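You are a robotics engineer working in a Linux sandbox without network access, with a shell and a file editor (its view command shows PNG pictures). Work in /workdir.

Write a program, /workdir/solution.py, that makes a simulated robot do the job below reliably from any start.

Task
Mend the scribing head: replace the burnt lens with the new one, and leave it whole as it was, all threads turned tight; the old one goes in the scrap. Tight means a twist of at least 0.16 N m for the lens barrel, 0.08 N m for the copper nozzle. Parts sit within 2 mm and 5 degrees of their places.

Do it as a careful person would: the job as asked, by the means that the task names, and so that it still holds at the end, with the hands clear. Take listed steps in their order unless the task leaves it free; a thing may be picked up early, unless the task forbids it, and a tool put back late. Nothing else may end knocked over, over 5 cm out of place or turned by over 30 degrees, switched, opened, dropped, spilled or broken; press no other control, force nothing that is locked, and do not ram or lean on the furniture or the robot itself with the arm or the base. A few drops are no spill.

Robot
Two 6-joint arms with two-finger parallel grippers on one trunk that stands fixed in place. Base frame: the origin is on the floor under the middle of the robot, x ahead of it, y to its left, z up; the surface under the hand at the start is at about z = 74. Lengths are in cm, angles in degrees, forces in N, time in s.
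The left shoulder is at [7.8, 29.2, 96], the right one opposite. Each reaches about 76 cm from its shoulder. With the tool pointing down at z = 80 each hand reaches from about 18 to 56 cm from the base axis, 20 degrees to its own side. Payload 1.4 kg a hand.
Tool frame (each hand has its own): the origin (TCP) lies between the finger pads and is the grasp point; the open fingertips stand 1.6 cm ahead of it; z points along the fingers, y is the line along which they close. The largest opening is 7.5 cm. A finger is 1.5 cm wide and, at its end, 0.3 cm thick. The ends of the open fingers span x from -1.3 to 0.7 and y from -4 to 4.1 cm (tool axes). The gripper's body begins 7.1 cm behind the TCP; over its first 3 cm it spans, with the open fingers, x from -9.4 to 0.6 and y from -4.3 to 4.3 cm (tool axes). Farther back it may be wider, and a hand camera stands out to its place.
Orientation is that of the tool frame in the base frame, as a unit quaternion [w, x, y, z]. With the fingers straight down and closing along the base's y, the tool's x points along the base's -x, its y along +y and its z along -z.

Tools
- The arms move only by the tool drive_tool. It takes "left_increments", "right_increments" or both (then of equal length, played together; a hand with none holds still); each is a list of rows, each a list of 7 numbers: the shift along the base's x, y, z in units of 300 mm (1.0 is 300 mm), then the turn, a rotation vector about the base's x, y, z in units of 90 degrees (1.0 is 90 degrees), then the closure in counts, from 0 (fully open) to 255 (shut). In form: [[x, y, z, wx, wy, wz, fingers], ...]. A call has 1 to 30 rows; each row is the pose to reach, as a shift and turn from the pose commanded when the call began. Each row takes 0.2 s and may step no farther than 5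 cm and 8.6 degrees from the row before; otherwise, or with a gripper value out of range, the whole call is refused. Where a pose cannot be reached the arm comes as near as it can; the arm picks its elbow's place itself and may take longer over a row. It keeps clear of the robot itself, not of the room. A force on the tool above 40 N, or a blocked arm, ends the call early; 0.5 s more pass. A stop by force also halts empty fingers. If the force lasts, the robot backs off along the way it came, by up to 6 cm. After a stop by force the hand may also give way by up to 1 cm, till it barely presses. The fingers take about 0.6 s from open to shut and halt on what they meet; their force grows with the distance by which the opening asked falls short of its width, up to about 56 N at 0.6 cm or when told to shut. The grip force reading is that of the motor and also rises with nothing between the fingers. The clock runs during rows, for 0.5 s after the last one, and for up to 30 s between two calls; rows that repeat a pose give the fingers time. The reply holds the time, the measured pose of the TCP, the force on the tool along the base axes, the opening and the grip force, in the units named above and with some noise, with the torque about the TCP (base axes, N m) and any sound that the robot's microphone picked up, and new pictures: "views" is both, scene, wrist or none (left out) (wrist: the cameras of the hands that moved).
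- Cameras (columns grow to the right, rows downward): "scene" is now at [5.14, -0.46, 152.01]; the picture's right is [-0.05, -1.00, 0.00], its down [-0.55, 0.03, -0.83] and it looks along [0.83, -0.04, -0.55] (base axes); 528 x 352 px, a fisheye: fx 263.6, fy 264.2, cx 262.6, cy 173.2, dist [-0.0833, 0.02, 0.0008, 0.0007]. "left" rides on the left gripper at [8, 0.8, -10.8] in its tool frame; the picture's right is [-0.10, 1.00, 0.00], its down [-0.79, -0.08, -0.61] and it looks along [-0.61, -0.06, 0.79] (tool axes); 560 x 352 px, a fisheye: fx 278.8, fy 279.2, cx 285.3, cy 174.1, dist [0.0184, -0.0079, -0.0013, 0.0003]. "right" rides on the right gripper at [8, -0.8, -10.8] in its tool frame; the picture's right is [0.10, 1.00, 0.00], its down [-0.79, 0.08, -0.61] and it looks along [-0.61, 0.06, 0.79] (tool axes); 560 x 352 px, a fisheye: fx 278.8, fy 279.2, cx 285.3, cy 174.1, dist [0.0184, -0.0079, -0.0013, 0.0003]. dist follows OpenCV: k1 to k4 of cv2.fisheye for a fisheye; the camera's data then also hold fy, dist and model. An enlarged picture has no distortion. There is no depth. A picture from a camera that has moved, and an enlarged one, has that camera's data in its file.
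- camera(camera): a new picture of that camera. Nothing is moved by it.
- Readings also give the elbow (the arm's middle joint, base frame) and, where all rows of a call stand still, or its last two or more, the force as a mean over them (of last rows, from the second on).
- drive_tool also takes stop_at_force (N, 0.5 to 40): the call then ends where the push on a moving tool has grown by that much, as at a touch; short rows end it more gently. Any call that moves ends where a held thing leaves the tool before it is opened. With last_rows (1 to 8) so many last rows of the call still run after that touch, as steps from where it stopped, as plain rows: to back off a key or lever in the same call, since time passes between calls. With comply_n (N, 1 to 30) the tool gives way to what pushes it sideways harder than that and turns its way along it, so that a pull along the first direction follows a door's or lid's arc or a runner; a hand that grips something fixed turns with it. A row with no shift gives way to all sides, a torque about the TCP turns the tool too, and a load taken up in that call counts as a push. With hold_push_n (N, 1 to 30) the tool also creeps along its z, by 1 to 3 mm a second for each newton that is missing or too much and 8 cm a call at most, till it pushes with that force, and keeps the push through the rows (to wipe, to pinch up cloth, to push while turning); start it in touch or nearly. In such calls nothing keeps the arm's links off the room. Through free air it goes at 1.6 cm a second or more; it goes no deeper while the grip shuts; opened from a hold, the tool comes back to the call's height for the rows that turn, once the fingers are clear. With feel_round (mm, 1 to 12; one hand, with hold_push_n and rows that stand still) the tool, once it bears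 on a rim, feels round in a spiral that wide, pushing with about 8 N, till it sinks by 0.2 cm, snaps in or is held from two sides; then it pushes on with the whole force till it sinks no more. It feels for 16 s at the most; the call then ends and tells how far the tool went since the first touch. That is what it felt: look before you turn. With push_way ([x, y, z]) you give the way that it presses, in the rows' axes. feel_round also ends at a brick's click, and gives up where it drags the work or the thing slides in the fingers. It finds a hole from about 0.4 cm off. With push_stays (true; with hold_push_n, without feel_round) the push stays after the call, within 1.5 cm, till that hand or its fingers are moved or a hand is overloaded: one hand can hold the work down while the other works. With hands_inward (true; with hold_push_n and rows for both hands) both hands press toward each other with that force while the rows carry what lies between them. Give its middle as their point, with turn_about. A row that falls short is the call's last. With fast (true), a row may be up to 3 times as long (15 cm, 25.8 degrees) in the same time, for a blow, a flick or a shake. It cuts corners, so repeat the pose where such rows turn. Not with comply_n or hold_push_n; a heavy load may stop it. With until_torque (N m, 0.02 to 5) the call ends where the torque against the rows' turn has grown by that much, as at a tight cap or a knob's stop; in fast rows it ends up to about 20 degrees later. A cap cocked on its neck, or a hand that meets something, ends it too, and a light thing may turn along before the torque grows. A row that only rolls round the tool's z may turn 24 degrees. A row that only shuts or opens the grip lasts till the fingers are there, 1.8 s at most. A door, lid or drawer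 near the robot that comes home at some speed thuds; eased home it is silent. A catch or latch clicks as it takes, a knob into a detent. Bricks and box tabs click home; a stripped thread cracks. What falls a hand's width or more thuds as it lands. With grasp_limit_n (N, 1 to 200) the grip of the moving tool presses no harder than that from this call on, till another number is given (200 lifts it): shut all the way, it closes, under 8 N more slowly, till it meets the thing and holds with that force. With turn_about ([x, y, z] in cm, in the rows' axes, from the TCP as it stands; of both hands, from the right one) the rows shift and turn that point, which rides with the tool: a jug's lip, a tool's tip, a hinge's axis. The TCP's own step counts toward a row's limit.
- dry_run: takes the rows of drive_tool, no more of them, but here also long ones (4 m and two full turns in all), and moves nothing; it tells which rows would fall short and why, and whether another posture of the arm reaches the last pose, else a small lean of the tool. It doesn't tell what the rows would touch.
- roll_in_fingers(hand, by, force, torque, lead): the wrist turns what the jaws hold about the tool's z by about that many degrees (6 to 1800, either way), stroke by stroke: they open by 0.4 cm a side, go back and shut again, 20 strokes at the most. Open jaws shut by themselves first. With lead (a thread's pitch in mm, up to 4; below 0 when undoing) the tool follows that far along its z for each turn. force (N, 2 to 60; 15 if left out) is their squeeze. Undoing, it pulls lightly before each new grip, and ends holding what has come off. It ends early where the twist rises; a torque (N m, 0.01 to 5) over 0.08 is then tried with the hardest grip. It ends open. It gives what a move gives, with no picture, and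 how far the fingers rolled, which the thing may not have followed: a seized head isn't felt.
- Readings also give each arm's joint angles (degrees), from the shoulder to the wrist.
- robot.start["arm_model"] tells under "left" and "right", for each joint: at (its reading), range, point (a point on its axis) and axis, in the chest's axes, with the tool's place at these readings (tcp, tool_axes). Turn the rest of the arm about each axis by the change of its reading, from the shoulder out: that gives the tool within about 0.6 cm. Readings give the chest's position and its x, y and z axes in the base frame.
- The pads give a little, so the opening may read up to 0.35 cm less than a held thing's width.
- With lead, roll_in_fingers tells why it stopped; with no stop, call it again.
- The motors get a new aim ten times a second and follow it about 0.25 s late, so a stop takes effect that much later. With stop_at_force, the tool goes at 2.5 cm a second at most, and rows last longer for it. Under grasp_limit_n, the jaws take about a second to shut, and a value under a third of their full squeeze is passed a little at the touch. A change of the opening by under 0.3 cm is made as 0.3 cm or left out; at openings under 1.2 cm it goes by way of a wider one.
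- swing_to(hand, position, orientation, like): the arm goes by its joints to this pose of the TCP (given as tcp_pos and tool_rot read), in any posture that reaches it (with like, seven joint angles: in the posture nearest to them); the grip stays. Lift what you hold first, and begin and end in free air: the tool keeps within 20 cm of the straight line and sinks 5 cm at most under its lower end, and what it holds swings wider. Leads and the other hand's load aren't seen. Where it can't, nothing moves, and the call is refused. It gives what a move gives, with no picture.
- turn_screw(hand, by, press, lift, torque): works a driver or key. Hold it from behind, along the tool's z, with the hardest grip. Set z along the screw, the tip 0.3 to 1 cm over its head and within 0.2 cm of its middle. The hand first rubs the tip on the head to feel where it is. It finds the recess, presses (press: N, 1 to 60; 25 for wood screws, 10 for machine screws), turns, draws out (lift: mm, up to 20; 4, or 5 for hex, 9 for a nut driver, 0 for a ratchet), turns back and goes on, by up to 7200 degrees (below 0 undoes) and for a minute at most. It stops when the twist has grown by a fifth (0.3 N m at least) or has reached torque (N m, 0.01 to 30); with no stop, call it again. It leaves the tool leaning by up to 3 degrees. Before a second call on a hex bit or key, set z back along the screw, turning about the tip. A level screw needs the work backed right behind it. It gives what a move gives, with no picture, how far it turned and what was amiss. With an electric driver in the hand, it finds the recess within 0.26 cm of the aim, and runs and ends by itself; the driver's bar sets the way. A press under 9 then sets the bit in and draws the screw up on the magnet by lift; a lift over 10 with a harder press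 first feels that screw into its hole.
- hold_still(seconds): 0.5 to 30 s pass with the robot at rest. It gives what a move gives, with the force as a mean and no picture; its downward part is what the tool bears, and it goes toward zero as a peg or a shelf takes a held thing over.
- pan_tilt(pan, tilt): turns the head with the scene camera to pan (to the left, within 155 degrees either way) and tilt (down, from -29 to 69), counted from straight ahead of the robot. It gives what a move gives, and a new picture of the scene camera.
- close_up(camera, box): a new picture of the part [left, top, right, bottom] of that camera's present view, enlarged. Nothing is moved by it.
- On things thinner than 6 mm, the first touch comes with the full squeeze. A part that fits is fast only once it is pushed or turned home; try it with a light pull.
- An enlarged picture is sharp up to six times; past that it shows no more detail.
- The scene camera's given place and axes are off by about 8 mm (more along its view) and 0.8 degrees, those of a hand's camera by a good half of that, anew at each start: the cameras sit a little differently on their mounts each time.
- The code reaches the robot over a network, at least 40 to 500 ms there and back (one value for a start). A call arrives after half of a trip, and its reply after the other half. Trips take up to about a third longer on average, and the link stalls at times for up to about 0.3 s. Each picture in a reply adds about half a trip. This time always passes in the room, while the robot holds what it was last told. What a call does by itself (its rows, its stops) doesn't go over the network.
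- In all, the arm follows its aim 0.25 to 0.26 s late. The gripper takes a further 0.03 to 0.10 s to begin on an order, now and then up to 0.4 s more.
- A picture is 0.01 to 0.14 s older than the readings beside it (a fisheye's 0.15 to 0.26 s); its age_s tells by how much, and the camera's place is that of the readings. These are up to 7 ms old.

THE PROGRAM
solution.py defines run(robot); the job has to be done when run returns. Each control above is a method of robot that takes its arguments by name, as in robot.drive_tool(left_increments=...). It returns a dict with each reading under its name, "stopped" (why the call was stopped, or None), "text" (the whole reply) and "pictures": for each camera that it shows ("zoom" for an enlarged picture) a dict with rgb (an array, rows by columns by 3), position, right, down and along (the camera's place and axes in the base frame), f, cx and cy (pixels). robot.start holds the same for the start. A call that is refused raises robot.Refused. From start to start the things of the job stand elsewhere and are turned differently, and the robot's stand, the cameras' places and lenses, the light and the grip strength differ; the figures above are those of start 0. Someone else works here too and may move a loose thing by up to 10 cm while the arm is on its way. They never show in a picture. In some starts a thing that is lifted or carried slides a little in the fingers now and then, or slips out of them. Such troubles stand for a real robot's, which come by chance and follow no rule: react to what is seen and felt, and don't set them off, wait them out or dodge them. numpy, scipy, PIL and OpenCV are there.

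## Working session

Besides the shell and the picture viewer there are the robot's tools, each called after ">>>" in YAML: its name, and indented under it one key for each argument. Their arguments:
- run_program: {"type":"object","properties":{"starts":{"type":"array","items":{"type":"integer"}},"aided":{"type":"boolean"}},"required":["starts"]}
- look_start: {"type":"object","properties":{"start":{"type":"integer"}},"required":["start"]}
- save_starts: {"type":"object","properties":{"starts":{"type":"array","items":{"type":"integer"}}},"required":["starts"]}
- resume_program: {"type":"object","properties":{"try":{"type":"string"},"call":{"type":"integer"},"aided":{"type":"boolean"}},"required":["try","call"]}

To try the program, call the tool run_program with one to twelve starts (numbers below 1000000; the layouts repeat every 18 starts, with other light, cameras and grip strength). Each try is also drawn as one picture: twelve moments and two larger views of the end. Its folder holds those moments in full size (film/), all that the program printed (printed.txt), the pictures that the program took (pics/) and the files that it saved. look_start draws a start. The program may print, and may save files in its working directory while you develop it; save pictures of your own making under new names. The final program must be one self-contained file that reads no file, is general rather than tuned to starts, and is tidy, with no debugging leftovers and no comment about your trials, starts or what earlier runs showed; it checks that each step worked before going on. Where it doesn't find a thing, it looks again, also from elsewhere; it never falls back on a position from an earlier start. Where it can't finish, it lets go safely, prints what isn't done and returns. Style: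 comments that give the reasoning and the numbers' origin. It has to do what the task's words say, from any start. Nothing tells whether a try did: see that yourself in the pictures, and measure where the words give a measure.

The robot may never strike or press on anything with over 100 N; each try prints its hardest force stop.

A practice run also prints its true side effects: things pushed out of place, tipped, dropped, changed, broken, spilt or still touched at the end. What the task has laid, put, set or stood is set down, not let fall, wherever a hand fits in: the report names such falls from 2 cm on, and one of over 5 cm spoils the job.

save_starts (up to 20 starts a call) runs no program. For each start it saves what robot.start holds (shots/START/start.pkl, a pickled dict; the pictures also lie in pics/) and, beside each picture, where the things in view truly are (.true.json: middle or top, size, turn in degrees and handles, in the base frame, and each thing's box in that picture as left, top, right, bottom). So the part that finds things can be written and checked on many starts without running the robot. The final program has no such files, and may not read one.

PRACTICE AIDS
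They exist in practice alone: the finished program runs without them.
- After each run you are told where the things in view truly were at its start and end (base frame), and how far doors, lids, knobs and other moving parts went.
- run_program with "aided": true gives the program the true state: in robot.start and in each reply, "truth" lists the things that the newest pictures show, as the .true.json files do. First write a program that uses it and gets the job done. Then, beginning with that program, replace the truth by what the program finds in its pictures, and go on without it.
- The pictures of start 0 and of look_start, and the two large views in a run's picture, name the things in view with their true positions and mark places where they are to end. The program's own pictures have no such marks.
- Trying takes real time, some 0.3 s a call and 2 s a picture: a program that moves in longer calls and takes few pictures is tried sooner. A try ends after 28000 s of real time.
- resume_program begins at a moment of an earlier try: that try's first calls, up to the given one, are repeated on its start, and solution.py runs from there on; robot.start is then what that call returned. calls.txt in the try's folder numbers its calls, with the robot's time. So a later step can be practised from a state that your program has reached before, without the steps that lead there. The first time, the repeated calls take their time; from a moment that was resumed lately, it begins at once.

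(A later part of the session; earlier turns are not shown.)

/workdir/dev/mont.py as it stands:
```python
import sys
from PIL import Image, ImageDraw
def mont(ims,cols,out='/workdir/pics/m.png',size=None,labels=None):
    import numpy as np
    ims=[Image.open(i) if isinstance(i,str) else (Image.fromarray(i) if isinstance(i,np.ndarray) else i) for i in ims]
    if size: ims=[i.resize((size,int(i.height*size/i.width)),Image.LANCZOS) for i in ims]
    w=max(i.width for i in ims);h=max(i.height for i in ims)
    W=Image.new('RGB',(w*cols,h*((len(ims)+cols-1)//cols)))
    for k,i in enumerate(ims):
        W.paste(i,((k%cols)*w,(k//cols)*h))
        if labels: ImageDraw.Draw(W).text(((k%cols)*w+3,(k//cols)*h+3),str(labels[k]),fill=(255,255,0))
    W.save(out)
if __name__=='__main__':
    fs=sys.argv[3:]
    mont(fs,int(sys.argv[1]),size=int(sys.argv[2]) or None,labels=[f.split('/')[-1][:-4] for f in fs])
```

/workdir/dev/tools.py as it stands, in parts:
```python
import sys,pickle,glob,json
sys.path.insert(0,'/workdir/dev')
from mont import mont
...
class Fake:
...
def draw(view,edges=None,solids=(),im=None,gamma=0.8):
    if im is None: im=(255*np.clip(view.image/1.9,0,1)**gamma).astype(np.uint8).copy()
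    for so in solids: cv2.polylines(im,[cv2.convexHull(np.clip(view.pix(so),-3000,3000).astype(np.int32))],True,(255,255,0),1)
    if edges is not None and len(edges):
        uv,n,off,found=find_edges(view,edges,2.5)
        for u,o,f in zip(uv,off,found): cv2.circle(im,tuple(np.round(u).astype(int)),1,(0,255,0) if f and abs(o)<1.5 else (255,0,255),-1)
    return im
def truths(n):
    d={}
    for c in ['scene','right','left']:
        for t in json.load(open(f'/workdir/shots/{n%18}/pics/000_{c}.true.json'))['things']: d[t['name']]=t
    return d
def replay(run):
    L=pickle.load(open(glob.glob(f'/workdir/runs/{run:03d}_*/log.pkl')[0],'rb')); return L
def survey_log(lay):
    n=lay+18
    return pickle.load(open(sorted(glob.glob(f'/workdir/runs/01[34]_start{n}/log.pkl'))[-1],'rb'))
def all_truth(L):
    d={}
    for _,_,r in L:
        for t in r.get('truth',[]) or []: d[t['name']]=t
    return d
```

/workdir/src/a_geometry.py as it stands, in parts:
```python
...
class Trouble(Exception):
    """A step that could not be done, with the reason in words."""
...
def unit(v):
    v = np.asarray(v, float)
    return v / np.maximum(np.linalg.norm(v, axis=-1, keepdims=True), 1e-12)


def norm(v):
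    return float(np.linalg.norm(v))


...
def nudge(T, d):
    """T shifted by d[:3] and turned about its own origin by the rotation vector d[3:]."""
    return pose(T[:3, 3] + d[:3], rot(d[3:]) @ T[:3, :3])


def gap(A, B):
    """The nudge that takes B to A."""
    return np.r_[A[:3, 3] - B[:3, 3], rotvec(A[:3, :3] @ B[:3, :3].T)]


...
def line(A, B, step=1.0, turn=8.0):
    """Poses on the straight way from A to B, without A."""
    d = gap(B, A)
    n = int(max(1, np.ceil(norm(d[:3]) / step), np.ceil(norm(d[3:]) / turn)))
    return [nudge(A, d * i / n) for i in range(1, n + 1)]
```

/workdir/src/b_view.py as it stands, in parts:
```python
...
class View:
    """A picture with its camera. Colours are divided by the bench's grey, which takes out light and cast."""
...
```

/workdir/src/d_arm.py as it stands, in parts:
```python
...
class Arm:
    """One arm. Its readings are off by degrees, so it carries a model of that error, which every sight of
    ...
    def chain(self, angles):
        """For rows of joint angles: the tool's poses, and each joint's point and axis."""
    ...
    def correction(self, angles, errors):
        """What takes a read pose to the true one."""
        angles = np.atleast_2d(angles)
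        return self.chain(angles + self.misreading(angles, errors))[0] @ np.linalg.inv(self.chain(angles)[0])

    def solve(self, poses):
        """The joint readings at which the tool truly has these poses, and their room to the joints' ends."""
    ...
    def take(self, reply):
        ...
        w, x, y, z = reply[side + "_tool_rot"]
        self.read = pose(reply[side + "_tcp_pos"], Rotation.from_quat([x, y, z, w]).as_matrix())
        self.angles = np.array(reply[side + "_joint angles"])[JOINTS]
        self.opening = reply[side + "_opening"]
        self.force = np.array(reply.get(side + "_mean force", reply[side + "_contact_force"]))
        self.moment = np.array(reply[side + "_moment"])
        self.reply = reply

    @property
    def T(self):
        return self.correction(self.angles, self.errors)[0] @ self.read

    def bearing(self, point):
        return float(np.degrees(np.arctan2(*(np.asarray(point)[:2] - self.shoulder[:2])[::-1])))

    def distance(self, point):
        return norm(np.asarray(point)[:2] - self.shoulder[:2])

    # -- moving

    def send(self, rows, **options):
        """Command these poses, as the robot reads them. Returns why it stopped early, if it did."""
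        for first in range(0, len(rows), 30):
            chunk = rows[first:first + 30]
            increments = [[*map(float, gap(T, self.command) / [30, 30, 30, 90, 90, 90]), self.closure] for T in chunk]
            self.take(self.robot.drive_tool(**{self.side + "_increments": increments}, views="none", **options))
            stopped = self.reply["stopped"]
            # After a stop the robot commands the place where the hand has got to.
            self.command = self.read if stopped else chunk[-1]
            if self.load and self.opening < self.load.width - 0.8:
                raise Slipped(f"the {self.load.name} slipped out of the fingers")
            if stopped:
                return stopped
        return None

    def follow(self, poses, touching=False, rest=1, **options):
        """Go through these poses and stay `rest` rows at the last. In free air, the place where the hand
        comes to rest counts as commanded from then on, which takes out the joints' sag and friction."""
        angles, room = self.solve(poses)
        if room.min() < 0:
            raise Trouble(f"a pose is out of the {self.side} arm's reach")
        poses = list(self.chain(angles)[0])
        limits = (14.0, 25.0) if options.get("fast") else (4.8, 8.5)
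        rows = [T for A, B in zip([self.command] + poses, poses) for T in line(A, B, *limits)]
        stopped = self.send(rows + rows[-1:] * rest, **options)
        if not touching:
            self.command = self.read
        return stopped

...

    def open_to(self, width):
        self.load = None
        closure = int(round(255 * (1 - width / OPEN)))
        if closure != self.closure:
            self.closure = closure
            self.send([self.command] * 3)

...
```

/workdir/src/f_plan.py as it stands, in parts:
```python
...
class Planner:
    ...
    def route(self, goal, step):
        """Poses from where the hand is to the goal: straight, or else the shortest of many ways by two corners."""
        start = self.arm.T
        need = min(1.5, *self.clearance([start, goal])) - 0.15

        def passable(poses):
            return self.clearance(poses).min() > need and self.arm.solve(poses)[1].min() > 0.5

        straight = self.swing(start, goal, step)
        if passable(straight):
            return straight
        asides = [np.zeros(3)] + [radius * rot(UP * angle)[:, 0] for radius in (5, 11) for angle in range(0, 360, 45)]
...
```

View /workdir/pics/m.png

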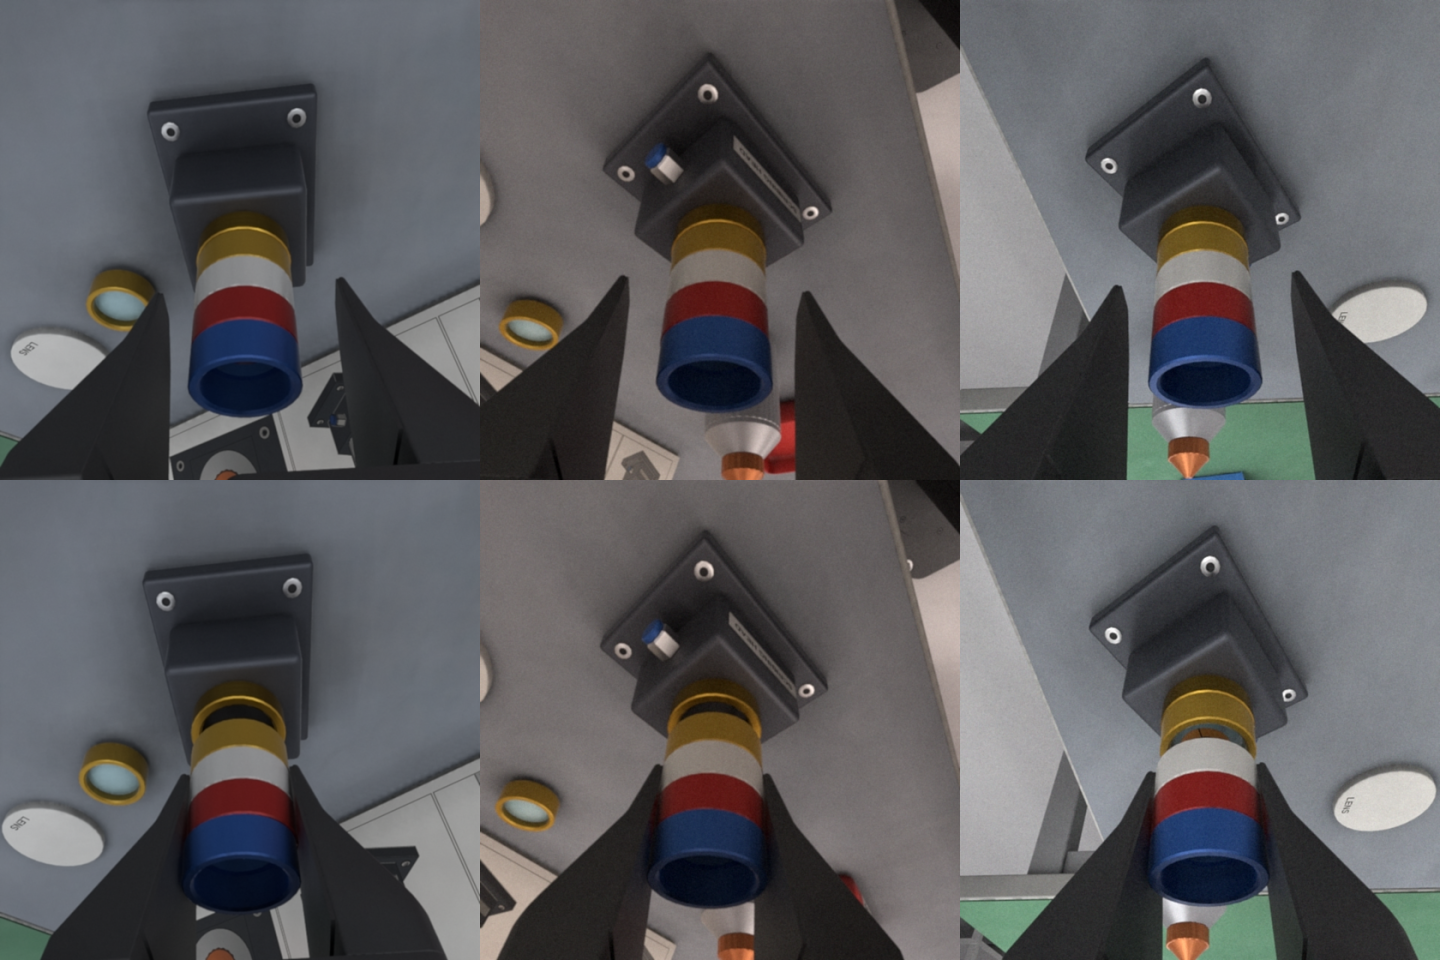

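```bash
cd /workdir && cut -c1-200 runs/016_start2/dbg.txt | awk '/pick burnt/{p=1} p' | grep -v "File\|~~\|\^\^" | head -22
cat > dev/fits.py <<'E'
# usage: fits.py run start idx|name... : draws the fitted outlines
import sys; sys.path.insert(0,'/workdir/dev')
from tools import *
d=glob.glob(f'/workdir/runs/{int(sys.argv[1]):03d}_start{sys.argv[2]}')[0]
L=pickle.load(open(d+'/log.pkl','rb')); F=pickle.load(open(d+'/fits.pkl','rb'))
want=[int(a) for a in sys.argv[3:]]; ims=[]
for i in want:
    pic=list(L[i][2]['pictures'].values())[0]; im=None
    for f in F:
        if f[0]==i:
            v=View(pic); v.T=f[3]; im=draw(v,f[4],f[7] if im is None else (),im)
    if im is None: im=draw(View(pic))
    im=cv2.resize(im,(int(500*im.shape[1]/im.shape[0]),500),interpolation=cv2.INTER_AREA)
    cv2.putText(im,f'{i} '+' '.join(f'{f[1][:5]} {f[2]:.2f}' for f in F if f[0]==i),(4,16),0,0.5,(255,255,0),1); ims.append(im)
rows=[np.hstack(ims[i:i+3]) for i in range(0,len(ims),3)]; w=max(r.shape[1] for r in rows)
cv2.imwrite('/workdir/pics/m.png',np.vstack([np.pad(r,((0,0),(0,w-r.shape[1]),(0,0))) for r in rows])[...,::-1])
E
```

```text
 102  pick burnt lens scrap tray t None
 103   route 5 to [ 40.69 -15.13  84.7 ] hd 23 lean 15 clear 2.1
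 105   fit head 0.91 d [ 0.02 -0.01 -0.09 -0.12  0.16  0.01] at [ 41.91 -14.65  73.99]
 107   fit head 0.90 d [ 0.02  0.1  -0.06  0.    0.03  0.03] at [ 41.93 -14.55  73.92]
 111   squeeze (15, 3.49) True 3.38
 113   fit burnt lens 0.90 d [-0.05 -0.04  0.   -0.11  0.36  0.  ] at [ 41.82 -14.64  79.66]
 113   fit head 0.93 d [-0.02 -0.09  0.12  0.14  0.04 -0.08] at [ 41.91 -14.64  74.04]
 114  set_down burnt lens scrap tray t 192.2
 114   route 13 to [43.89  2.   79.95] hd 56 lean 15 clear 1.8
 116   fit scrap tray 0.89 d [ 0.02  0.51  0.09 -0.17  0.04 -0.28] at [43.94  2.79 74.11]
 117   fit burnt lens 0.72 d [ 0.02  0.02 -0.01  0.18  0.38  0.  ] at [43.98  2.21 77.77]
 119   touch lag [ 0.03  0.1   0.18 -0.04 -0.03 -0.04] F [-0.63 -1.09  2.66] M 0.0 hd 56.3 z 76.69
 122   fit burnt lens 0.00 d [0. 0. 0. 0. 0. 0.] at [43.95  2.79 74.51]
 122   !! the burnt lens does not stand where it was set down
 122  Traceback (most recent call last):
    try: main(robot)
    traced(robot,lambda robot:Job(robot).work())
    self.carry(self.burnt, self.tray)
    self.set_down(part, goal)
    try: r=f(self,*a,**k)
    raise Trouble(f"the {part.name} does not stand where it was set down")
<run_path>.Trouble: the burnt lens does not stand where it was set down
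```

```bash
cd /workdir && cat > dev/sm1.py <<'E'
import sys; sys.path.insert(0,'/workdir/dev')
from tools import *
import matplotlib; 
E
python3 -c "import matplotlib; print(matplotlib.__version__)"; cat > dev/sm1.py <<'E'
import sys; sys.path.insert(0,'/workdir/dev')
from tools import *
# true robot command tracked from increments; joint-space lag
for s in sys.argv[2:]:
    L=pickle.load(open(f'/workdir/runs/{int(sys.argv[1]):03d}_start{s}/log.pkl','rb'))
    side='left' if sum('left_increments' in k for _,k,_ in L)>20 else 'right'
    arm=Arm(Fake(L[0][2]),side); cmd=arm.read; prev=arm.angles; pq=None
    for i,(n,k,r) in enumerate(L):
        if side+'_increments' not in k: continue
        rows=k[side+'_increments']; arm.take(r)
        new=nudge(cmd,np.array(rows[-1][:6])*[30,30,30,90,90,90]); d=gap(new,cmd); cmd=arm.read if r['stopped'] else new
        q=arm.solve([cmd])[0][0]; qr=arm.solve([arm.read])[0][0]
        if i>130 and pq is not None: print(i,len(rows),'dcmd',d[:3],'lag',gap(arm.read,cmd)[:3],'| dq',q-pq,'lagq',qr-q)
        pq=q
E
OMP_NUM_THREADS=1 python3 dev/sm1.py 16 23 | cut -c1-200
```

```text
131 2 dcmd [-0.05 -0.08  0.03] lag [-0.19 -0.05  0.03] | dq [ 0.18 -0.02 -0.07  0.2  -0.02  0.07] lagq [-0.   -0.44  0.62 -0.39 -0.28  0.14]
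132 4 dcmd [0. 0. 0.] lag [-0.08 -0.09  0.07] | dq [0. 0. 0. 0. 0. 0.] lagq [ 0.18 -0.35  0.32 -0.18 -0.02  0.18]
133 4 dcmd [ 0.1  -0.04  2.03] lag [-0.06  0.02 -0.13] | dq [ 0.18 -3.94 -1.42  5.39  0.26  0.04] lagq [-0.15  0.07  0.37 -0.57 -0.19  0.09]
134 13 dcmd [ -2.33 -14.23   5.05] lag [ 0.07 -0.08  0.08] | dq [ 26.54   0.36 -15.7   14.4    3.21  15.01] lagq [ 0.06 -0.06 -0.12 -0.03  0.06 -0.01]
136 4 dcmd [-0.15  0.14 -1.52] lag [0.02 0.02 0.14] | dq [-0.83  1.71  1.92 -3.54 -1.59 -0.17] lagq [ 0.04 -0.15 -0.2   0.4   0.16 -0.04]
137 2 dcmd [ 0.05 -0.1  -0.06] lag [-0.06  0.05  0.11] | dq [ 0.02  0.07  0.09 -0.43 -0.1   0.04] lagq [-0.04 -0.06 -0.25  0.62 -0.11 -0.1 ]
138 2 dcmd [ 0.08 -0.03  0.03] lag [-0.11  0.03  0.06] | dq [ 0.08 -0.09  0.05 -0.22  0.27  0.06] lagq [ 0.1  -0.02 -0.16  0.51 -0.01 -0.08]
140 6 dcmd [ 0.03  0.05 -0.7 ] lag [-0.07 -0.05  0.1 ] | dq [-0.22  1.38  0.02 -0.86 -0.24 -0.07] lagq [ 0.2  -0.1  -0.15  0.37  0.11  0.13]
142 3 dcmd [0. 0. 0.] lag [-0.14 -0.09  0.03] | dq [0. 0. 0. 0. 0. 0.] lagq [ 0.3  -0.16  0.14 -0.03  0.07  0.24]
143 3 dcmd [-0.71  0.56  3.58] lag [-0.11  0.1  -0.13] | dq [ 0.05 -6.61 -0.91  7.22  0.05  0.17] lagq [-0.02  0.08  0.22 -0.03 -0.03 -0.09]
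145 3 dcmd [0. 0. 0.] lag [-0.12  0.08 -0.07] | dq [0. 0. 0. 0. 0. 0.] lagq [ 0.1  -0.25  0.49 -0.31  0.1  -0.13]
146 6 dcmd [11.09  7.52 -1.96] lag [ 0.01 -0.11  0.15] | dq [-19.94  12.97 -13.12   0.19   1.39   0.22] lagq [ 0.11 -0.25  0.    0.03 -0.11  0.03]
148 7 dcmd [ 1.49 -0.23 -6.63] lag [-0.04 -0.09  0.01] | dq [ -0.43  11.49  -0.63 -10.43  -0.09  -0.39] lagq [ 0.07  0.09 -0.2   0.28 -0.13  0.19]
150 2 dcmd [ 0.1  -0.18  0.14] lag [-0.04 -0.03 -0.02] | dq [ 0.26 -0.25  0.04 -0.23  0.14  0.05] lagq [-0.03  0.09 -0.1   0.16 -0.18  0.06]
151 4 dcmd [0. 0. 0.] lag [ 0.03 -0.1   0.06] | dq [0. 0. 0. 0. 0. 0.] lagq [ 0.05  0.05 -0.26  0.25 -0.15  0.03]
152 4 dcmd [ 0.06 -0.07  2.07] lag [ 0.07 -0.07 -0.02] | dq [ 0.08 -2.8  -1.09  3.8   0.03 -0.04] lagq [-0.02  0.27 -0.41  0.26 -0.18  0.07]
153 13 dcmd [-12.16  -7.39   6.31] lag [-0.04 -0.03 -0.14] | dq [ 20.57 -20.27  13.44   6.63  -0.09   0.14] lagq [-0.17  0.1   0.27 -0.42 -0.57 -0.28]
155 4 dcmd [-0.03 -0.16 -1.24] lag [-0.04  0.08  0.05] | dq [ 0.55  1.8   0.93 -2.55  0.72  0.67] lagq [-0.05 -0.09 -0.02  0.27 -0.04 -0.18]
156 2 dcmd [-0.   -0.1  -0.19] lag [0.02 0.06 0.04] | dq [-0.12  0.2   0.27 -0.7  -0.53 -0.1 ] lagq [ 0.02  0.02 -0.15  0.29  0.19 -0.21]
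157 2 dcmd [-0.06  0.02  0.01] lag [-0.06  0.16 -0.04] | dq [-0.07 -0.12  0.14 -0.02 -0.23  0.02] lagq [-0.08 -0.2   0.38 -0.15  0.07 -0.24]
159 2 dcmd [ 0.17 -0.07  0.01] lag [-0.03  0.09 -0.05] | dq [-0.33  0.03 -0.02 -0.38 -0.51 -0.23] lagq [ 0.01  0.21 -0.17  0.36  0.2   0.05]
160 2 dcmd [-0.02  0.07  0.01] lag [-0.03  0.15 -0.08] | dq [-0.09 -0.41  0.55 -0.51 -0.13 -0.29] lagq [-0.25  0.07  0.1   0.09 -0.18 -0.08]
161 2 dcmd [-0.   -0.05  0.02] lag [0.02 0.04 0.02] | dq [ 0.26  0.14 -0.28  0.28  0.39  0.13] lagq [-0.18 -0.09  0.07 -0.02 -0.21 -0.06]
163 2 dcmd [-0.16  0.08 -0.09] lag [0.11 0.02 0.06] | dq [ 0.33  0.18 -0.06  0.39  0.56  0.26] lagq [-0.3  -0.16  0.08 -0.2  -0.36 -0.38]
164 2 dcmd [-0.1   0.02 -0.04] lag [ 0.05  0.01 -0.03] | dq [ 0.12  0.07 -0.01  0.18  0.15  0.32] lagq [-0.06 -0.1   0.25 -0.4  -0.01 -0.15]
165 2 dcmd [0.06 0.01 0.09] lag [ 0.01  0.03 -0.02] | dq [-0.24 -0.06 -0.17  0.2  -0.35 -0.23] lagq [-0.04  0.03 -0.01  0.03  0.09  0.15]
167 7 dcmd [ 0.13  0.03 -0.88] lag [0.01 0.05 0.14] | dq [-0.47  1.12  0.96 -2.35 -0.68 -0.6 ] lagq [-0.11 -0.17 -0.16  0.42 -0.03  0.05]
169 3 dcmd [0. 0. 0.] lag [0.01 0.1  0.07] | dq [0. 0. 0. 0. 0. 0.] lagq [-0.2  -0.05 -0.13  0.38 -0.09 -0.03]
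170 5 dcmd [-1.26  1.22  6.38] lag [-0.07  0.11 -0.01] | dq [ -0.29 -10.35  -3.72  14.33  -0.22  -0.31] lagq [-0.03 -0.39  0.47 -0.24  0.14  0.16]
172 3 dcmd [0. 0. 0.] lag [-0.07  0.1   0.02] | dq [0. 0. 0. 0. 0. 0.] lagq [-0.01 -0.4   0.4  -0.16  0.13  0.07]
173 6 dcmd [  6.99 -10.47  -0.35] lag [-0.06 -0.07  0.12] | dq [  5.03  26.14 -35.09  10.27   7.    24.94] lagq [ 0.18 -0.39  0.35 -0.32  0.13  0.09]
175 9 dcmd [ 2.26 -0.64 -9.02] lag [-0.14 -0.04  0.03] | dq [ -1.46  11.52   2.34 -13.97  -0.2   -1.17] lagq [ 0.21 -0.28  0.45 -0.28  0.18  0.22]
177 2 dcmd [0.19 0.   0.07] lag [ 0.01 -0.09  0.07] | dq [-0.17  0.35 -0.81  0.6  -0.06 -0.27] lagq [ 0.14 -0.39  0.56 -0.7   0.22  0.24]
178 2 dcmd [-0.15  0.05 -0.04] lag [-0.06 -0.    0.  ] | dq [ 0.07  0.11 -0.1   0.41 -0.04 -0.02] lagq [ 0.08 -0.3   0.54 -0.5   0.04 -0.03]
179 2 dcmd [ 0.07 -0.09  0.07] lag [-0.03 -0.04  0.05] | dq [ 0.06 -0.09  0.01 -0.2   0.18  0.27] lagq [ 0.03 -0.23  0.32 -0.3  -0.07  0.05]
180 4 dcmd [0. 0. 0.] lag [-0.05 -0.02  0.02] | dq [0. 0. 0. 0. 0. 0.] lagq [ 0.03 -0.26  0.44 -0.4  -0.07  0.05]
181 4 dcmd [-0.02  0.02  1.96] lag [-0.19  0.14 -0.31] | dq [-0.   -1.95 -1.41  3.37 -0.   -0.  ] lagq [-0.02  0.04  0.68 -0.43 -0.16 -0.07]
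182 14 dcmd [-7.88  9.87 10.63] lag [0. 0. 0.] | dq [ -1.99 -20.49  11.64   7.26  -4.89 -18.59] lagq [0. 0. 0. 0. 0. 0.]Traceback (most recent call last):
  File "<string>", line 1, in <module>
    import matplotlib; print(matplotlib.__version__)
    ^^^^^^^^^^^^^^^^^
ModuleNotFoundError: No module named 'matplotlib'
```

```bash
cd /workdir && cat > dev/sm2.py <<'E'
import sys; sys.path.insert(0,'/workdir/dev')
from tools import *
for s in sys.argv[2:]:
    L=pickle.load(open(f'/workdir/runs/{int(sys.argv[1]):03d}_start{s}/log.pkl','rb'))
    side='left' if sum('left_increments' in k for _,k,_ in L)>20 else 'right'
    arm=Arm(Fake(L[0][2]),side); cmd=arm.read; D=[]
    for i,(n,k,r) in enumerate(L):
        if side+'_increments' not in k: continue
        rows=k[side+'_increments']; arm.take(r)
        new=nudge(cmd,np.array(rows[-1][:6])*[30,30,30,90,90,90]); d=gap(new,cmd); cmd=arm.read if r['stopped'] else new
        D.append((i,len(rows),*d[:3],*gap(arm.read,cmd),*arm.force))
    D=np.array(D); D=D[(D[:,0]<16)|(D[:,0]>72)]; lag=D[:,5:8]; ok=np.abs(D[:,13])<6
    print(s,side,'mean',lag[ok].mean(0),'sd',lag[ok].std(0),'max',np.abs(lag[ok]).max(0),'rot sd',D[ok,8:11].std(0),'Fsd',D[ok,11:14].std(0))
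    small=(np.linalg.norm(D[1:,2:5],axis=1)<0.5)&ok[1:]&ok[:-1]; big=~small&ok[1:]&ok[:-1]
    for nm,m in(('small',small),('big',big)):
        a,b=lag[:-1][m],lag[1:][m]; dc=D[1:,2:5][m]
        X=np.c_[a.ravel(),(unit(dc) if nm=='big' else dc).ravel()]; c=np.linalg.lstsq(X,b.ravel(),rcond=None)[0]
        print('   ',nm,m.sum(),'next lag = %.2f*lag + %.2f*move'%tuple(c),'res',(b.ravel()-X@c).std().round(3),'raw',b.std().round(3))
E
OMP_NUM_THREADS=1 python3 dev/sm2.py 16 2 18 22 23
```

```text
2 right mean [-0.03 -0.01 -0.02] sd [0.07 0.06 0.09] max [0.12 0.17 0.29] rot sd [0.17 0.14 0.16] Fsd [1.84 1.18 1.3 ]
    small 12 next lag = 0.52*lag + -0.14*move res 0.049 raw 0.059
    big 25 next lag = 0.36*lag + -0.05*move res 0.064 raw 0.073
18 left mean [-0.04 -0.01  0.05] sd [0.13 0.1  0.25] max [0.52 0.39 1.22] rot sd [0.23 0.31 0.18] Fsd [2.26 1.49 0.97]
    small 13 next lag = 0.48*lag + 0.40*move res 0.107 raw 0.128
    big 18 next lag = 0.13*lag + -0.06*move res 0.096 raw 0.104
22 right mean [-0.08  0.   -0.04] sd [0.23 0.08 0.08] max [1.11 0.3  0.3 ] rot sd [0.27 0.52 0.2 ] Fsd [0.87 0.52 1.59]
    small 8 next lag = -0.00*lag + -0.15*move res 0.243 raw 0.243
    big 15 next lag = 0.23*lag + -0.04*move res 0.09 raw 0.093
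23 left mean [-0.05 -0.   -0.01] sd [0.07 0.08 0.1 ] max [0.23 0.34 0.31] rot sd [0.18 0.18 0.16] Fsd [1.35 1.18 1.48]
    small 36 next lag = 0.68*lag + -0.02*move res 0.046 raw 0.072
    big 45 next lag = 0.23*lag + -0.05*move res 0.088 raw 0.094
```

```bash
cd /workdir && ls -t pics | head -40; ls runs | head -30; python3 - <<'E'
import pickle,cv2,glob
for d in sorted(glob.glob('runs/00[1-3]_*')):
    print(d,sorted(glob.glob(d+'/pics/*.png'))[:12])
E
```

```text
m.png
t61.png
t49.png
t73.png
t69.png
m2.png
m1.png
m0.png
002_start0
003_start0
004_start2
005_start2
006_start2
007_start2
008_start2
009_start2
010_start2
011_start2
012_start2
013_start18
013_start19
013_start20
013_start21
013_start22
013_start23
013_start24
013_start25
013_start26
013_start27
013_start28
013_start29
014_start23
014_start30
014_start31
014_start32
014_start33
014_start34
014_start35
runs/002_start0 ['runs/002_start0/pics/000_left.png', 'runs/002_start0/pics/000_right.png', 'runs/002_start0/pics/000_scene.png', 'runs/002_start0/pics/002_scene.png', 'runs/002_start0/pics/003_zoom.png', 'runs/002_start0/pics/004_zoom.png', 'runs/002_start0/pics/005_zoom.png', 'runs/002_start0/pics/006_zoom.png', 'runs/002_start0/pics/007_zoom.png', 'runs/002_start0/pics/008_zoom.png']
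runs/003_start0 ['runs/003_start0/pics/000_left.png', 'runs/003_start0/pics/000_right.png', 'runs/003_start0/pics/000_scene.png', 'runs/003_start0/pics/003_right.png', 'runs/003_start0/pics/004_zoom.png', 'runs/003_start0/pics/005_right.png', 'runs/003_start0/pics/007_zoom.png', 'runs/003_start0/pics/008_right.png', 'runs/003_start0/pics/009_zoom.png', 'runs/003_start0/pics/010_right.png', 'runs/003_start0/pics/012_zoom.png', 'runs/003_start0/pics/013_right.png']
```

```bash
cd /workdir && python3 dev/mont.py 4 360 runs/002_start0/pics/00[3-8]_zoom.png runs/002_start0/pics/002_scene.png; python3 -c "
from PIL import Image; print(Image.open('pics/m.png').size)"
```

```text
(1440, 720)
```

View /workdir/pics/m.png

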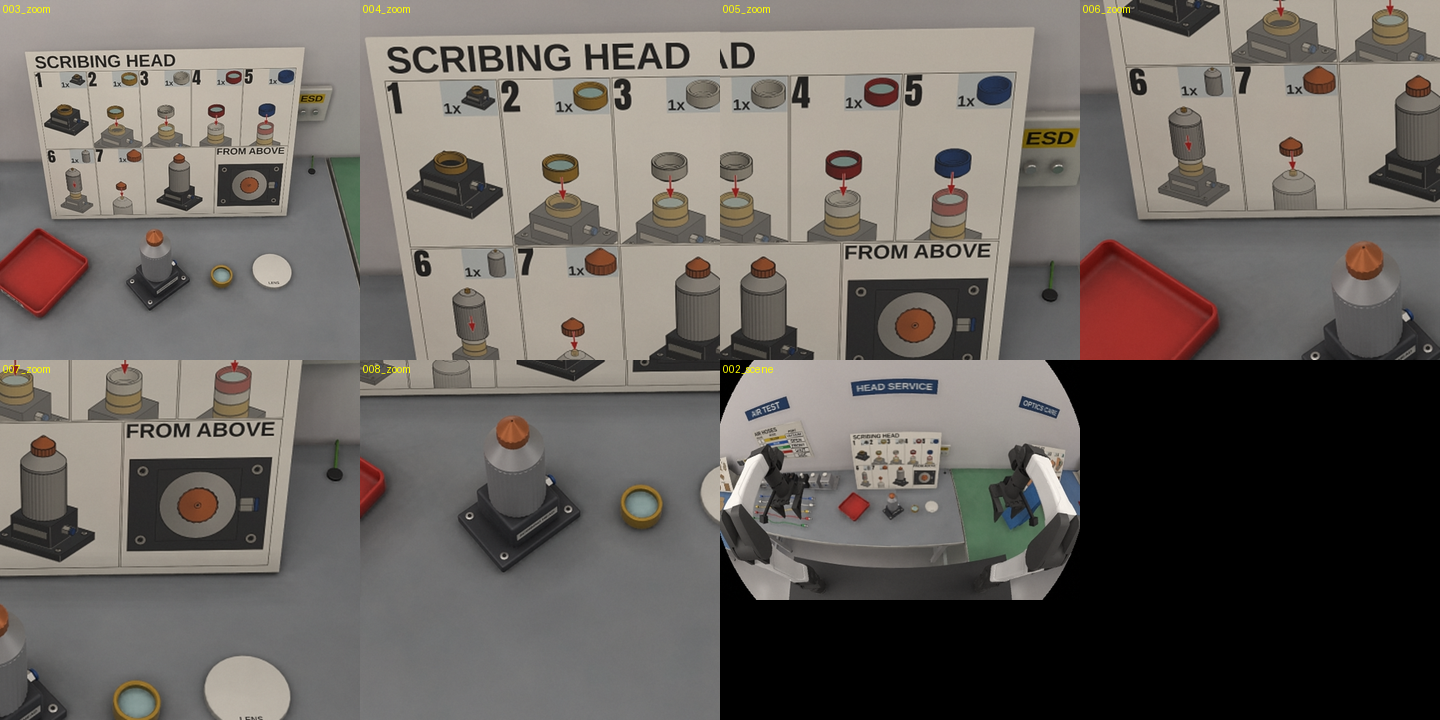

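```bash
cd /workdir && cat > dev/lay.py <<'E'
import sys; sys.path.insert(0,'/workdir/dev')
from tools import *
for n in range(18):
    t=all_truth(survey_log(n)); t={**truths(n),**t}
    row=f'{n:2d} '
    for k in('scribing head','lens','scrap tray','lens coaster'):
        c=np.array(t[k]['centre'][:2]); row+=f'{k[-5:]} ({c[0]:5.1f},{c[1]:6.1f}) L{norm(c-[7.8,29.2]):3.0f} R{norm(c-[7.8,-29.2]):3.0f} | '
    print(row)
E
OMP_NUM_THREADS=1 python3 dev/lay.py; cat dev/mock.py
```

```text
 0  head ( 46.8,   2.8) L 47 R 50 | lens ( 47.2,  -7.5) L 54 R 45 |  tray ( 48.6,  22.3) L 41 R 66 | aster ( 48.5, -16.0) L 61 R 43 | 
 1  head ( 33.2,  -6.2) L 44 R 34 | lens ( 50.5, -28.8) L 72 R 43 |  tray ( 40.7,  15.5) L 36 R 56 | aster ( 43.5, -21.0) L 62 R 37 | 
 2  head ( 40.4, -15.5) L 55 R 35 | lens ( 36.5, -33.1) L 69 R 29 |  tray ( 42.3,   2.1) L 44 R 47 | aster ( 43.5, -26.0) L 66 R 36 | 
 3  head ( 47.1,  -8.3) L 54 R 45 | lens ( 52.9, -21.8) L 68 R 46 |  tray ( 45.8,   7.3) L 44 R 53 | aster ( 48.5, -31.0) L 73 R 41 | 
 4  head ( 26.5, -18.7) L 51 R 21 | lens ( 42.3, -16.5) L 57 R 37 |  tray ( 34.1,   7.9) L 34 R 45 | aster ( 38.5, -26.0) L 63 R 31 | 
 5  head ( 29.6,   8.6) L 30 R 44 | lens ( 32.1,  23.0) L 25 R 58 |  tray ( 22.0,  39.6) L 18 R 70 | aster ( 45.6,   8.8) L 43 R 54 | 
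 6  head ( 47.6,   3.4) L 47 R 51 | lens ( 53.4,  13.4) L 48 R 62 |  tray ( 36.5,  22.0) L 30 R 59 | aster ( 59.8,   8.8) L 56 R 64 | 
 7  head ( 38.3,   9.0) L 37 R 49 | lens ( 35.9,  22.1) L 29 R 58 |  tray ( 23.3,  31.5) L 16 R 63 | aster ( 49.1,   5.3) L 48 R 54 | 
 8  head ( 48.2,  -7.2) L 54 R 46 | lens ( 61.4, -13.5) L 69 R 56 |  tray ( 56.3,   9.1) L 53 R 62 | aster ( 58.5, -31.0) L 79 R 51 | 
from tools import *
import time, os
CACHE='/workdir/dev/bench.pkl'
class MockRobot:
    class Refused(Exception): pass
    def __init__(s,start): s.start=start; s.rows=0; s.calls=0
def mock_send(arm,rows,**o):
    arm.robot.rows+=len(rows); arm.robot.calls+=1
    stopped=None
    if o.get('until_torque'):
        j=arm.robot.job
        if j.undone<210: rows=rows[:len(rows)//2+1]; stopped='torque'
    arm.read=arm.command=rows[-1]; arm.angles=arm.solve([rows[-1]])[0][0]
    arm.opening=arm.load.width if arm.load else OPEN*(1-arm.closure/255); arm.moment=np.array([0,0,1.0]); return stopped
def mock_squeeze(arm,force,width): arm.closure=int(255*(1-width/OPEN)); arm.opening=width; return True
Arm.send=mock_send; Arm.squeeze=mock_squeeze; Arm.find_fingers=lambda s:True; Arm.learn=lambda s,v,f,st:f.T
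Arm.glance=lambda s:None
import tools
tools.refine=lambda v,o,T,*a,**k:Fit(T,1.0)
Head.guess=lambda s,v,T,*a:T
class MJob(Job):
    def look(s,*t,**k):
        s.robot.looks=getattr(s.robot,'looks',0)+1
        if s.arm.load: s.arm.load.T=s.arm.T@s.arm.load.hold
    def fit(s,view,thing,*a,**k): return True
    def scene_views(s): return iter([])
    def scan(s,views,things,slack):
        for t in things: t.T=s.true[t.name]
        return []
    def off_seat(s,part): s.look(); return np.zeros(3),0.0
    def travel(s,goal):
        a=s.arm; t0=time.time(); p=s.planner(a.opening,load=a.load); r=p.route(goal,2.0 if a.load else 3.0)
        s.trace.append(f"{(a.load.name[:3] if a.load else '')}({goal[0,3]:.0f},{goal[1,3]:.0f},{goal[2,3]:.0f} h{wrap(heading_of(goal)-a.bearing(goal[:3,3])):.0f} l{np.degrees(np.arcsin(goal[2,0])):.0f} n{len(r)}"+(f" {time.time()-t0:.1f}s" if time.time()-t0>1 else '')+")")
        a.follow(r)
def setup(lay,move=None):
    L=survey_log(lay); t=all_truth(L); r=MockRobot(L[0][2])
    r.pan_tilt=lambda **k:[x for n,_,x in L if n=='pan_tilt'][0]
    j=MJob(r); r.job=j; j.trace=[]
    j.true={k:standing(t[n]['centre'],t[n]['yaw']) for k,n in (('head','scribing head'),('new lens','lens'),('scrap tray','scrap tray'))}
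    return j
if __name__=='__main__':
    import traceback
    for lay in map(int,sys.argv[2:]):
        j=setup(lay); t0=time.time()
        try: j.work(); res='ok'
        except Trouble as e: res='TROUBLE '+str(e)+' '+' < '.join(f.name for f in traceback.extract_tb(e.__traceback__)[::-1])
        print(lay,j.arm.side,res,f'{time.time()-t0:.0f}s rows {j.robot.rows} calls {j.robot.calls} looks {j.robot.looks}',' '.join(j.trace) if sys.argv[1]=='v' or res!='ok' else '',flush=True)Traceback (most recent call last):
  File "/workdir/dev/lay.py", line 7, in <module>
    c=np.array(t[k]['centre'][:2]); row+=f'{k[-5:]} ({c[0]:5.1f},{c[1]:6.1f}) L{norm(c-[7.8,29.2]):3.0f} R{norm(c-[7.8,-29.2]):3.0f} | '
               ~^^^
KeyError: 'lens coaster'
```

```bash
cd /workdir && sed -i "s/,'lens coaster')/)/; s/range(18)/range(9,18)/" dev/lay.py && OMP_NUM_THREADS=1 python3 dev/lay.py
```

```text
 9  head ( 48.9,  -9.5) L 56 R 46 | lens ( 68.4,  -8.0) L 71 R 64 |  tray ( 39.1,   5.8) L 39 R 47 | 
10  head ( 36.2,  -5.1) L 45 R 37 | lens ( 23.3,  -7.0) L 39 R 27 |  tray ( 37.0,  13.3) L 33 R 52 | 
11  head ( 40.3, -14.6) L 55 R 36 | lens ( 40.3, -40.8) L 77 R 35 |  tray ( 36.3,   4.5) L 38 R 44 | 
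12  head ( 45.1, -10.0) L 54 R 42 | lens ( 53.4,  10.2) L 49 R 60 |  tray ( 41.2,  12.0) L 38 R 53 | 
13  head ( 38.0,   7.0) L 37 R 47 | lens ( 24.9,   1.4) L 33 R 35 |  tray ( 39.4,  24.2) L 32 R 62 | 
14  head ( 36.8, -19.8) L 57 R 30 | lens ( 48.7, -11.0) L 57 R 45 |  tray ( 38.3,   7.7) L 37 R 48 | 
15  head ( 43.0, -10.2) L 53 R 40 | lens ( 51.0,  -4.2) L 55 R 50 |  tray ( 49.7,  13.8) L 45 R 60 | 
16  head ( 31.0, -11.5) L 47 R 29 | lens ( 30.7, -22.6) L 57 R 24 |  tray ( 32.3,   6.4) L 33 R 43 | 
17  head ( 40.5, -20.9) L 60 R 34 | lens ( 47.5,  -5.4) L 53 R 46 |  tray ( 41.4,   6.1) L 41 R 49 | 
```

```bash
cd /workdir && cp -r src src_v1 && python3 - <<'E'
import re
def sub(path,old,new,count=1):
    s=open(path).read(); assert old in s,(path,old); open(path,'w').write(s.replace(old,new,count))
p='src/d_arm.py'
sub(p,'''    def bearing(self, point):''','''    @property
    def aim(self):
        """Where the hand is told to be."""
        return self.correction(self.angles, self.errors)[0] @ self.command

    def bearing(self, point):''')
sub(p,'''            if self.load and self.opening < self.load.width - 0.8:''','''            if self.load and (self.opening < self.load.width - 0.8 or "left the tool" in (stopped or "")):''')
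s=open(p).read()
a=s.index('    def follow(self'); b=s.index('    def open_to(')
s=s[:a]+'''    def follow(self, poses, rest=1, **options):
        """Go through these poses and stay `rest` rows at the last."""
        angles, room = self.solve(poses)
        if room.min() < 0:
            raise Trouble(f"a pose is out of the {self.side} arm's reach")
        poses = list(self.chain(angles)[0])
        limits = (14.0, 25.0) if options.get("fast") else (4.8, 8.5)
        rows = [T for A, B in zip([self.command] + poses, poses) for T in line(A, B, *limits)]
        return self.send(rows + rows[-1:] * rest, **options)

    def move(self, goal, step=1.0, **options):
        return self.follow(line(self.aim, goal, step), **options)

    def settle(self, goal, tolerance, step=1.0):
        """Move, and make up for what the hand falls short. The servos make up for about half by themselves."""
        aim = goal
        for _ in range(3):
            self.move(aim, step)
            miss = gap(goal, self.T)
            if norm(miss[:3]) < tolerance:
                break
            aim = nudge(self.aim, 0.6 * miss)

'''+s[b:]
open(p,'w').write(s)
sub('src/f_plan.py','start = self.arm.T\n','start = self.arm.aim\n')
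E
grep -n "touching" src/*.py | cut -c1-60 | head -30; sed -n 1,200p runs/016_start18/dbg.txt | awk '/unscrew/{p=1} /pick barrel/{p=0} p' | cut -c1-170 | head -50
```

```text
src/h_job.py:147:            self.arm.move(lifted(goal, -dep
src/h_job.py:215:                arm.move(above(height), 0.5
src/h_job.py:219:                arm.move(above(-0.2), 0.2, 
src/h_job.py:296:                self.turn(hold, heading, he
src/h_job.py:297:            self.turn(hold, heading, end, 0
src/h_job.py:298:            self.turn(hold, end, end, touch
src/h_job.py:309:        self.turn(hold, start, start, press
src/h_job.py:311:            self.turn(hold, heading, headin
src/h_job.py:313:                self.turn(hold, heading, he
src/h_job.py:324:            stopped = self.turn(hold, headi
src/h_job.py:333:                self.turn(hold, *[heading_o
src/h_job.py:347:        self.turn(hold, *[heading_of(self.a
  14  unscrew  t None
  15   route 11 to [46.86  5.52 92.36] hd -106 lean 15 clear 2.3
  17   fit head 0.94 d [ 0.41  0.06  0.01 -0.04  0.03  0.4 ] at [46.55  3.06 74.01]
  19   fit head 0.99 d [-0.23 -0.32 -0.02 -0.21  0.07 -0.25] at [46.32  2.75 73.98]
  23   squeeze (56, 4.64) True 4.61
  24   touch lag [-0.23  0.08  0.71 -0.06  0.03  0.23] F [ 3.38 -2.17 13.36] M -0.05 hd -105.7 z 83.46
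  25   touch lag [-0.25  0.1   0.67  0.01  0.27 -0.19] F [-4.   1.7 11.5] M -0.03 hd -76.1 z 83.43
  26   touch lag [-0.14  0.03  0.05  0.07  0.37 -0.11] F [-5.7  3.4  0.8] M -0.03 hd -76.0 z 83.6
  29   fit head 0.94 d [ 0.11  0.07  0.05 -0.05  0.08  0.15] at [46.43  2.81 74.03]
  32   squeeze (35, 4.64) True 4.61
  33   touch lag [-0.25  0.07  0.02  0.05  0.23 -0.21] F [-4.2  4.1  2.3] M -0.04 hd 53.9 z 83.42
  36   fit head 0.94 d [ 0.05  0.05 -0.01  0.02  0.01  0.14] at [46.47  2.86 74.02]
  40   squeeze (35, 4.64) True 4.62
  41   touch lag [-0.16 -0.2   0.31 -0.47  1.01 -0.34] F [ 2.5 -3.4  5. ] M -0.09 hd 53.8 z 83.69
  44   fit head 0.99 d [-0.07 -0.37  0.    0.04  0.02  3.9 ] at [46.4   2.49 74.02]
  46   squeeze (35, 4.64) True 4.66
  47   touch lag [-0.32 -0.15  0.04 -0.93  0.16 -0.71] F [-4.   2.5 -0.1] M -0.05 hd 53.4 z 83.43
  50   fit head 0.99 d [-0.01 -0.22  0.01  0.02  0.01  2.75] at [46.4   2.27 74.03]
  52   squeeze (35, 4.64) True 4.66
  53   touch lag [-0.38 -0.29  0.21 -0.55  0.33 -0.4 ] F [-4.6  4.2  1.9] M -0.01 hd 53.7 z 83.61
  56   fit head 0.99 d [-0.01 -0.17  0.01  0.   -0.04  1.58] at [46.39  2.1  74.04]
  58   squeeze (35, 4.64) True 4.64
  59   touch lag [-0.1   0.01  0.19 -0.51 -0.11 -0.8 ] F [ 0.8 -0.5  2.9] M -0.06 hd 53.3 z 83.6
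  62   fit head 0.98 d [ 0.16 -0.16 -0.02  0.02  0.03  4.35] at [46.54  1.94 74.02]
  66   squeeze (35, 4.64) True 4.61
  67   touch lag [-0.18 -0.14  0.19 -0.74 -0.26 -0.42] F [ 5.7 -5.   5.2] M 0.04 hd 53.7 z 83.58
  70   fit head 0.99 d [ 0.07 -0.4  -0.01 -0.01 -0.08  3.72] at [46.61  1.55 74.01]
  72   squeeze (35, 4.64) True 4.52
  73   touch lag [-0.54  0.25 -0.04  0.44  1.15 -0.29] F [-1.3  2.2 -0.1] M -0.01 hd -41.6 z 83.35
  75   miss [-0.08 -0.07 -0.47 -0.02  0.06  0.14]
  75    TRUE scribing head [46.9, 1.5, 76.6] y-35 t0; lens [47.2, -7.5, 74.9] y-57 t0; lens barrel [46.9, 1.5, 83.0] y33 t0
```

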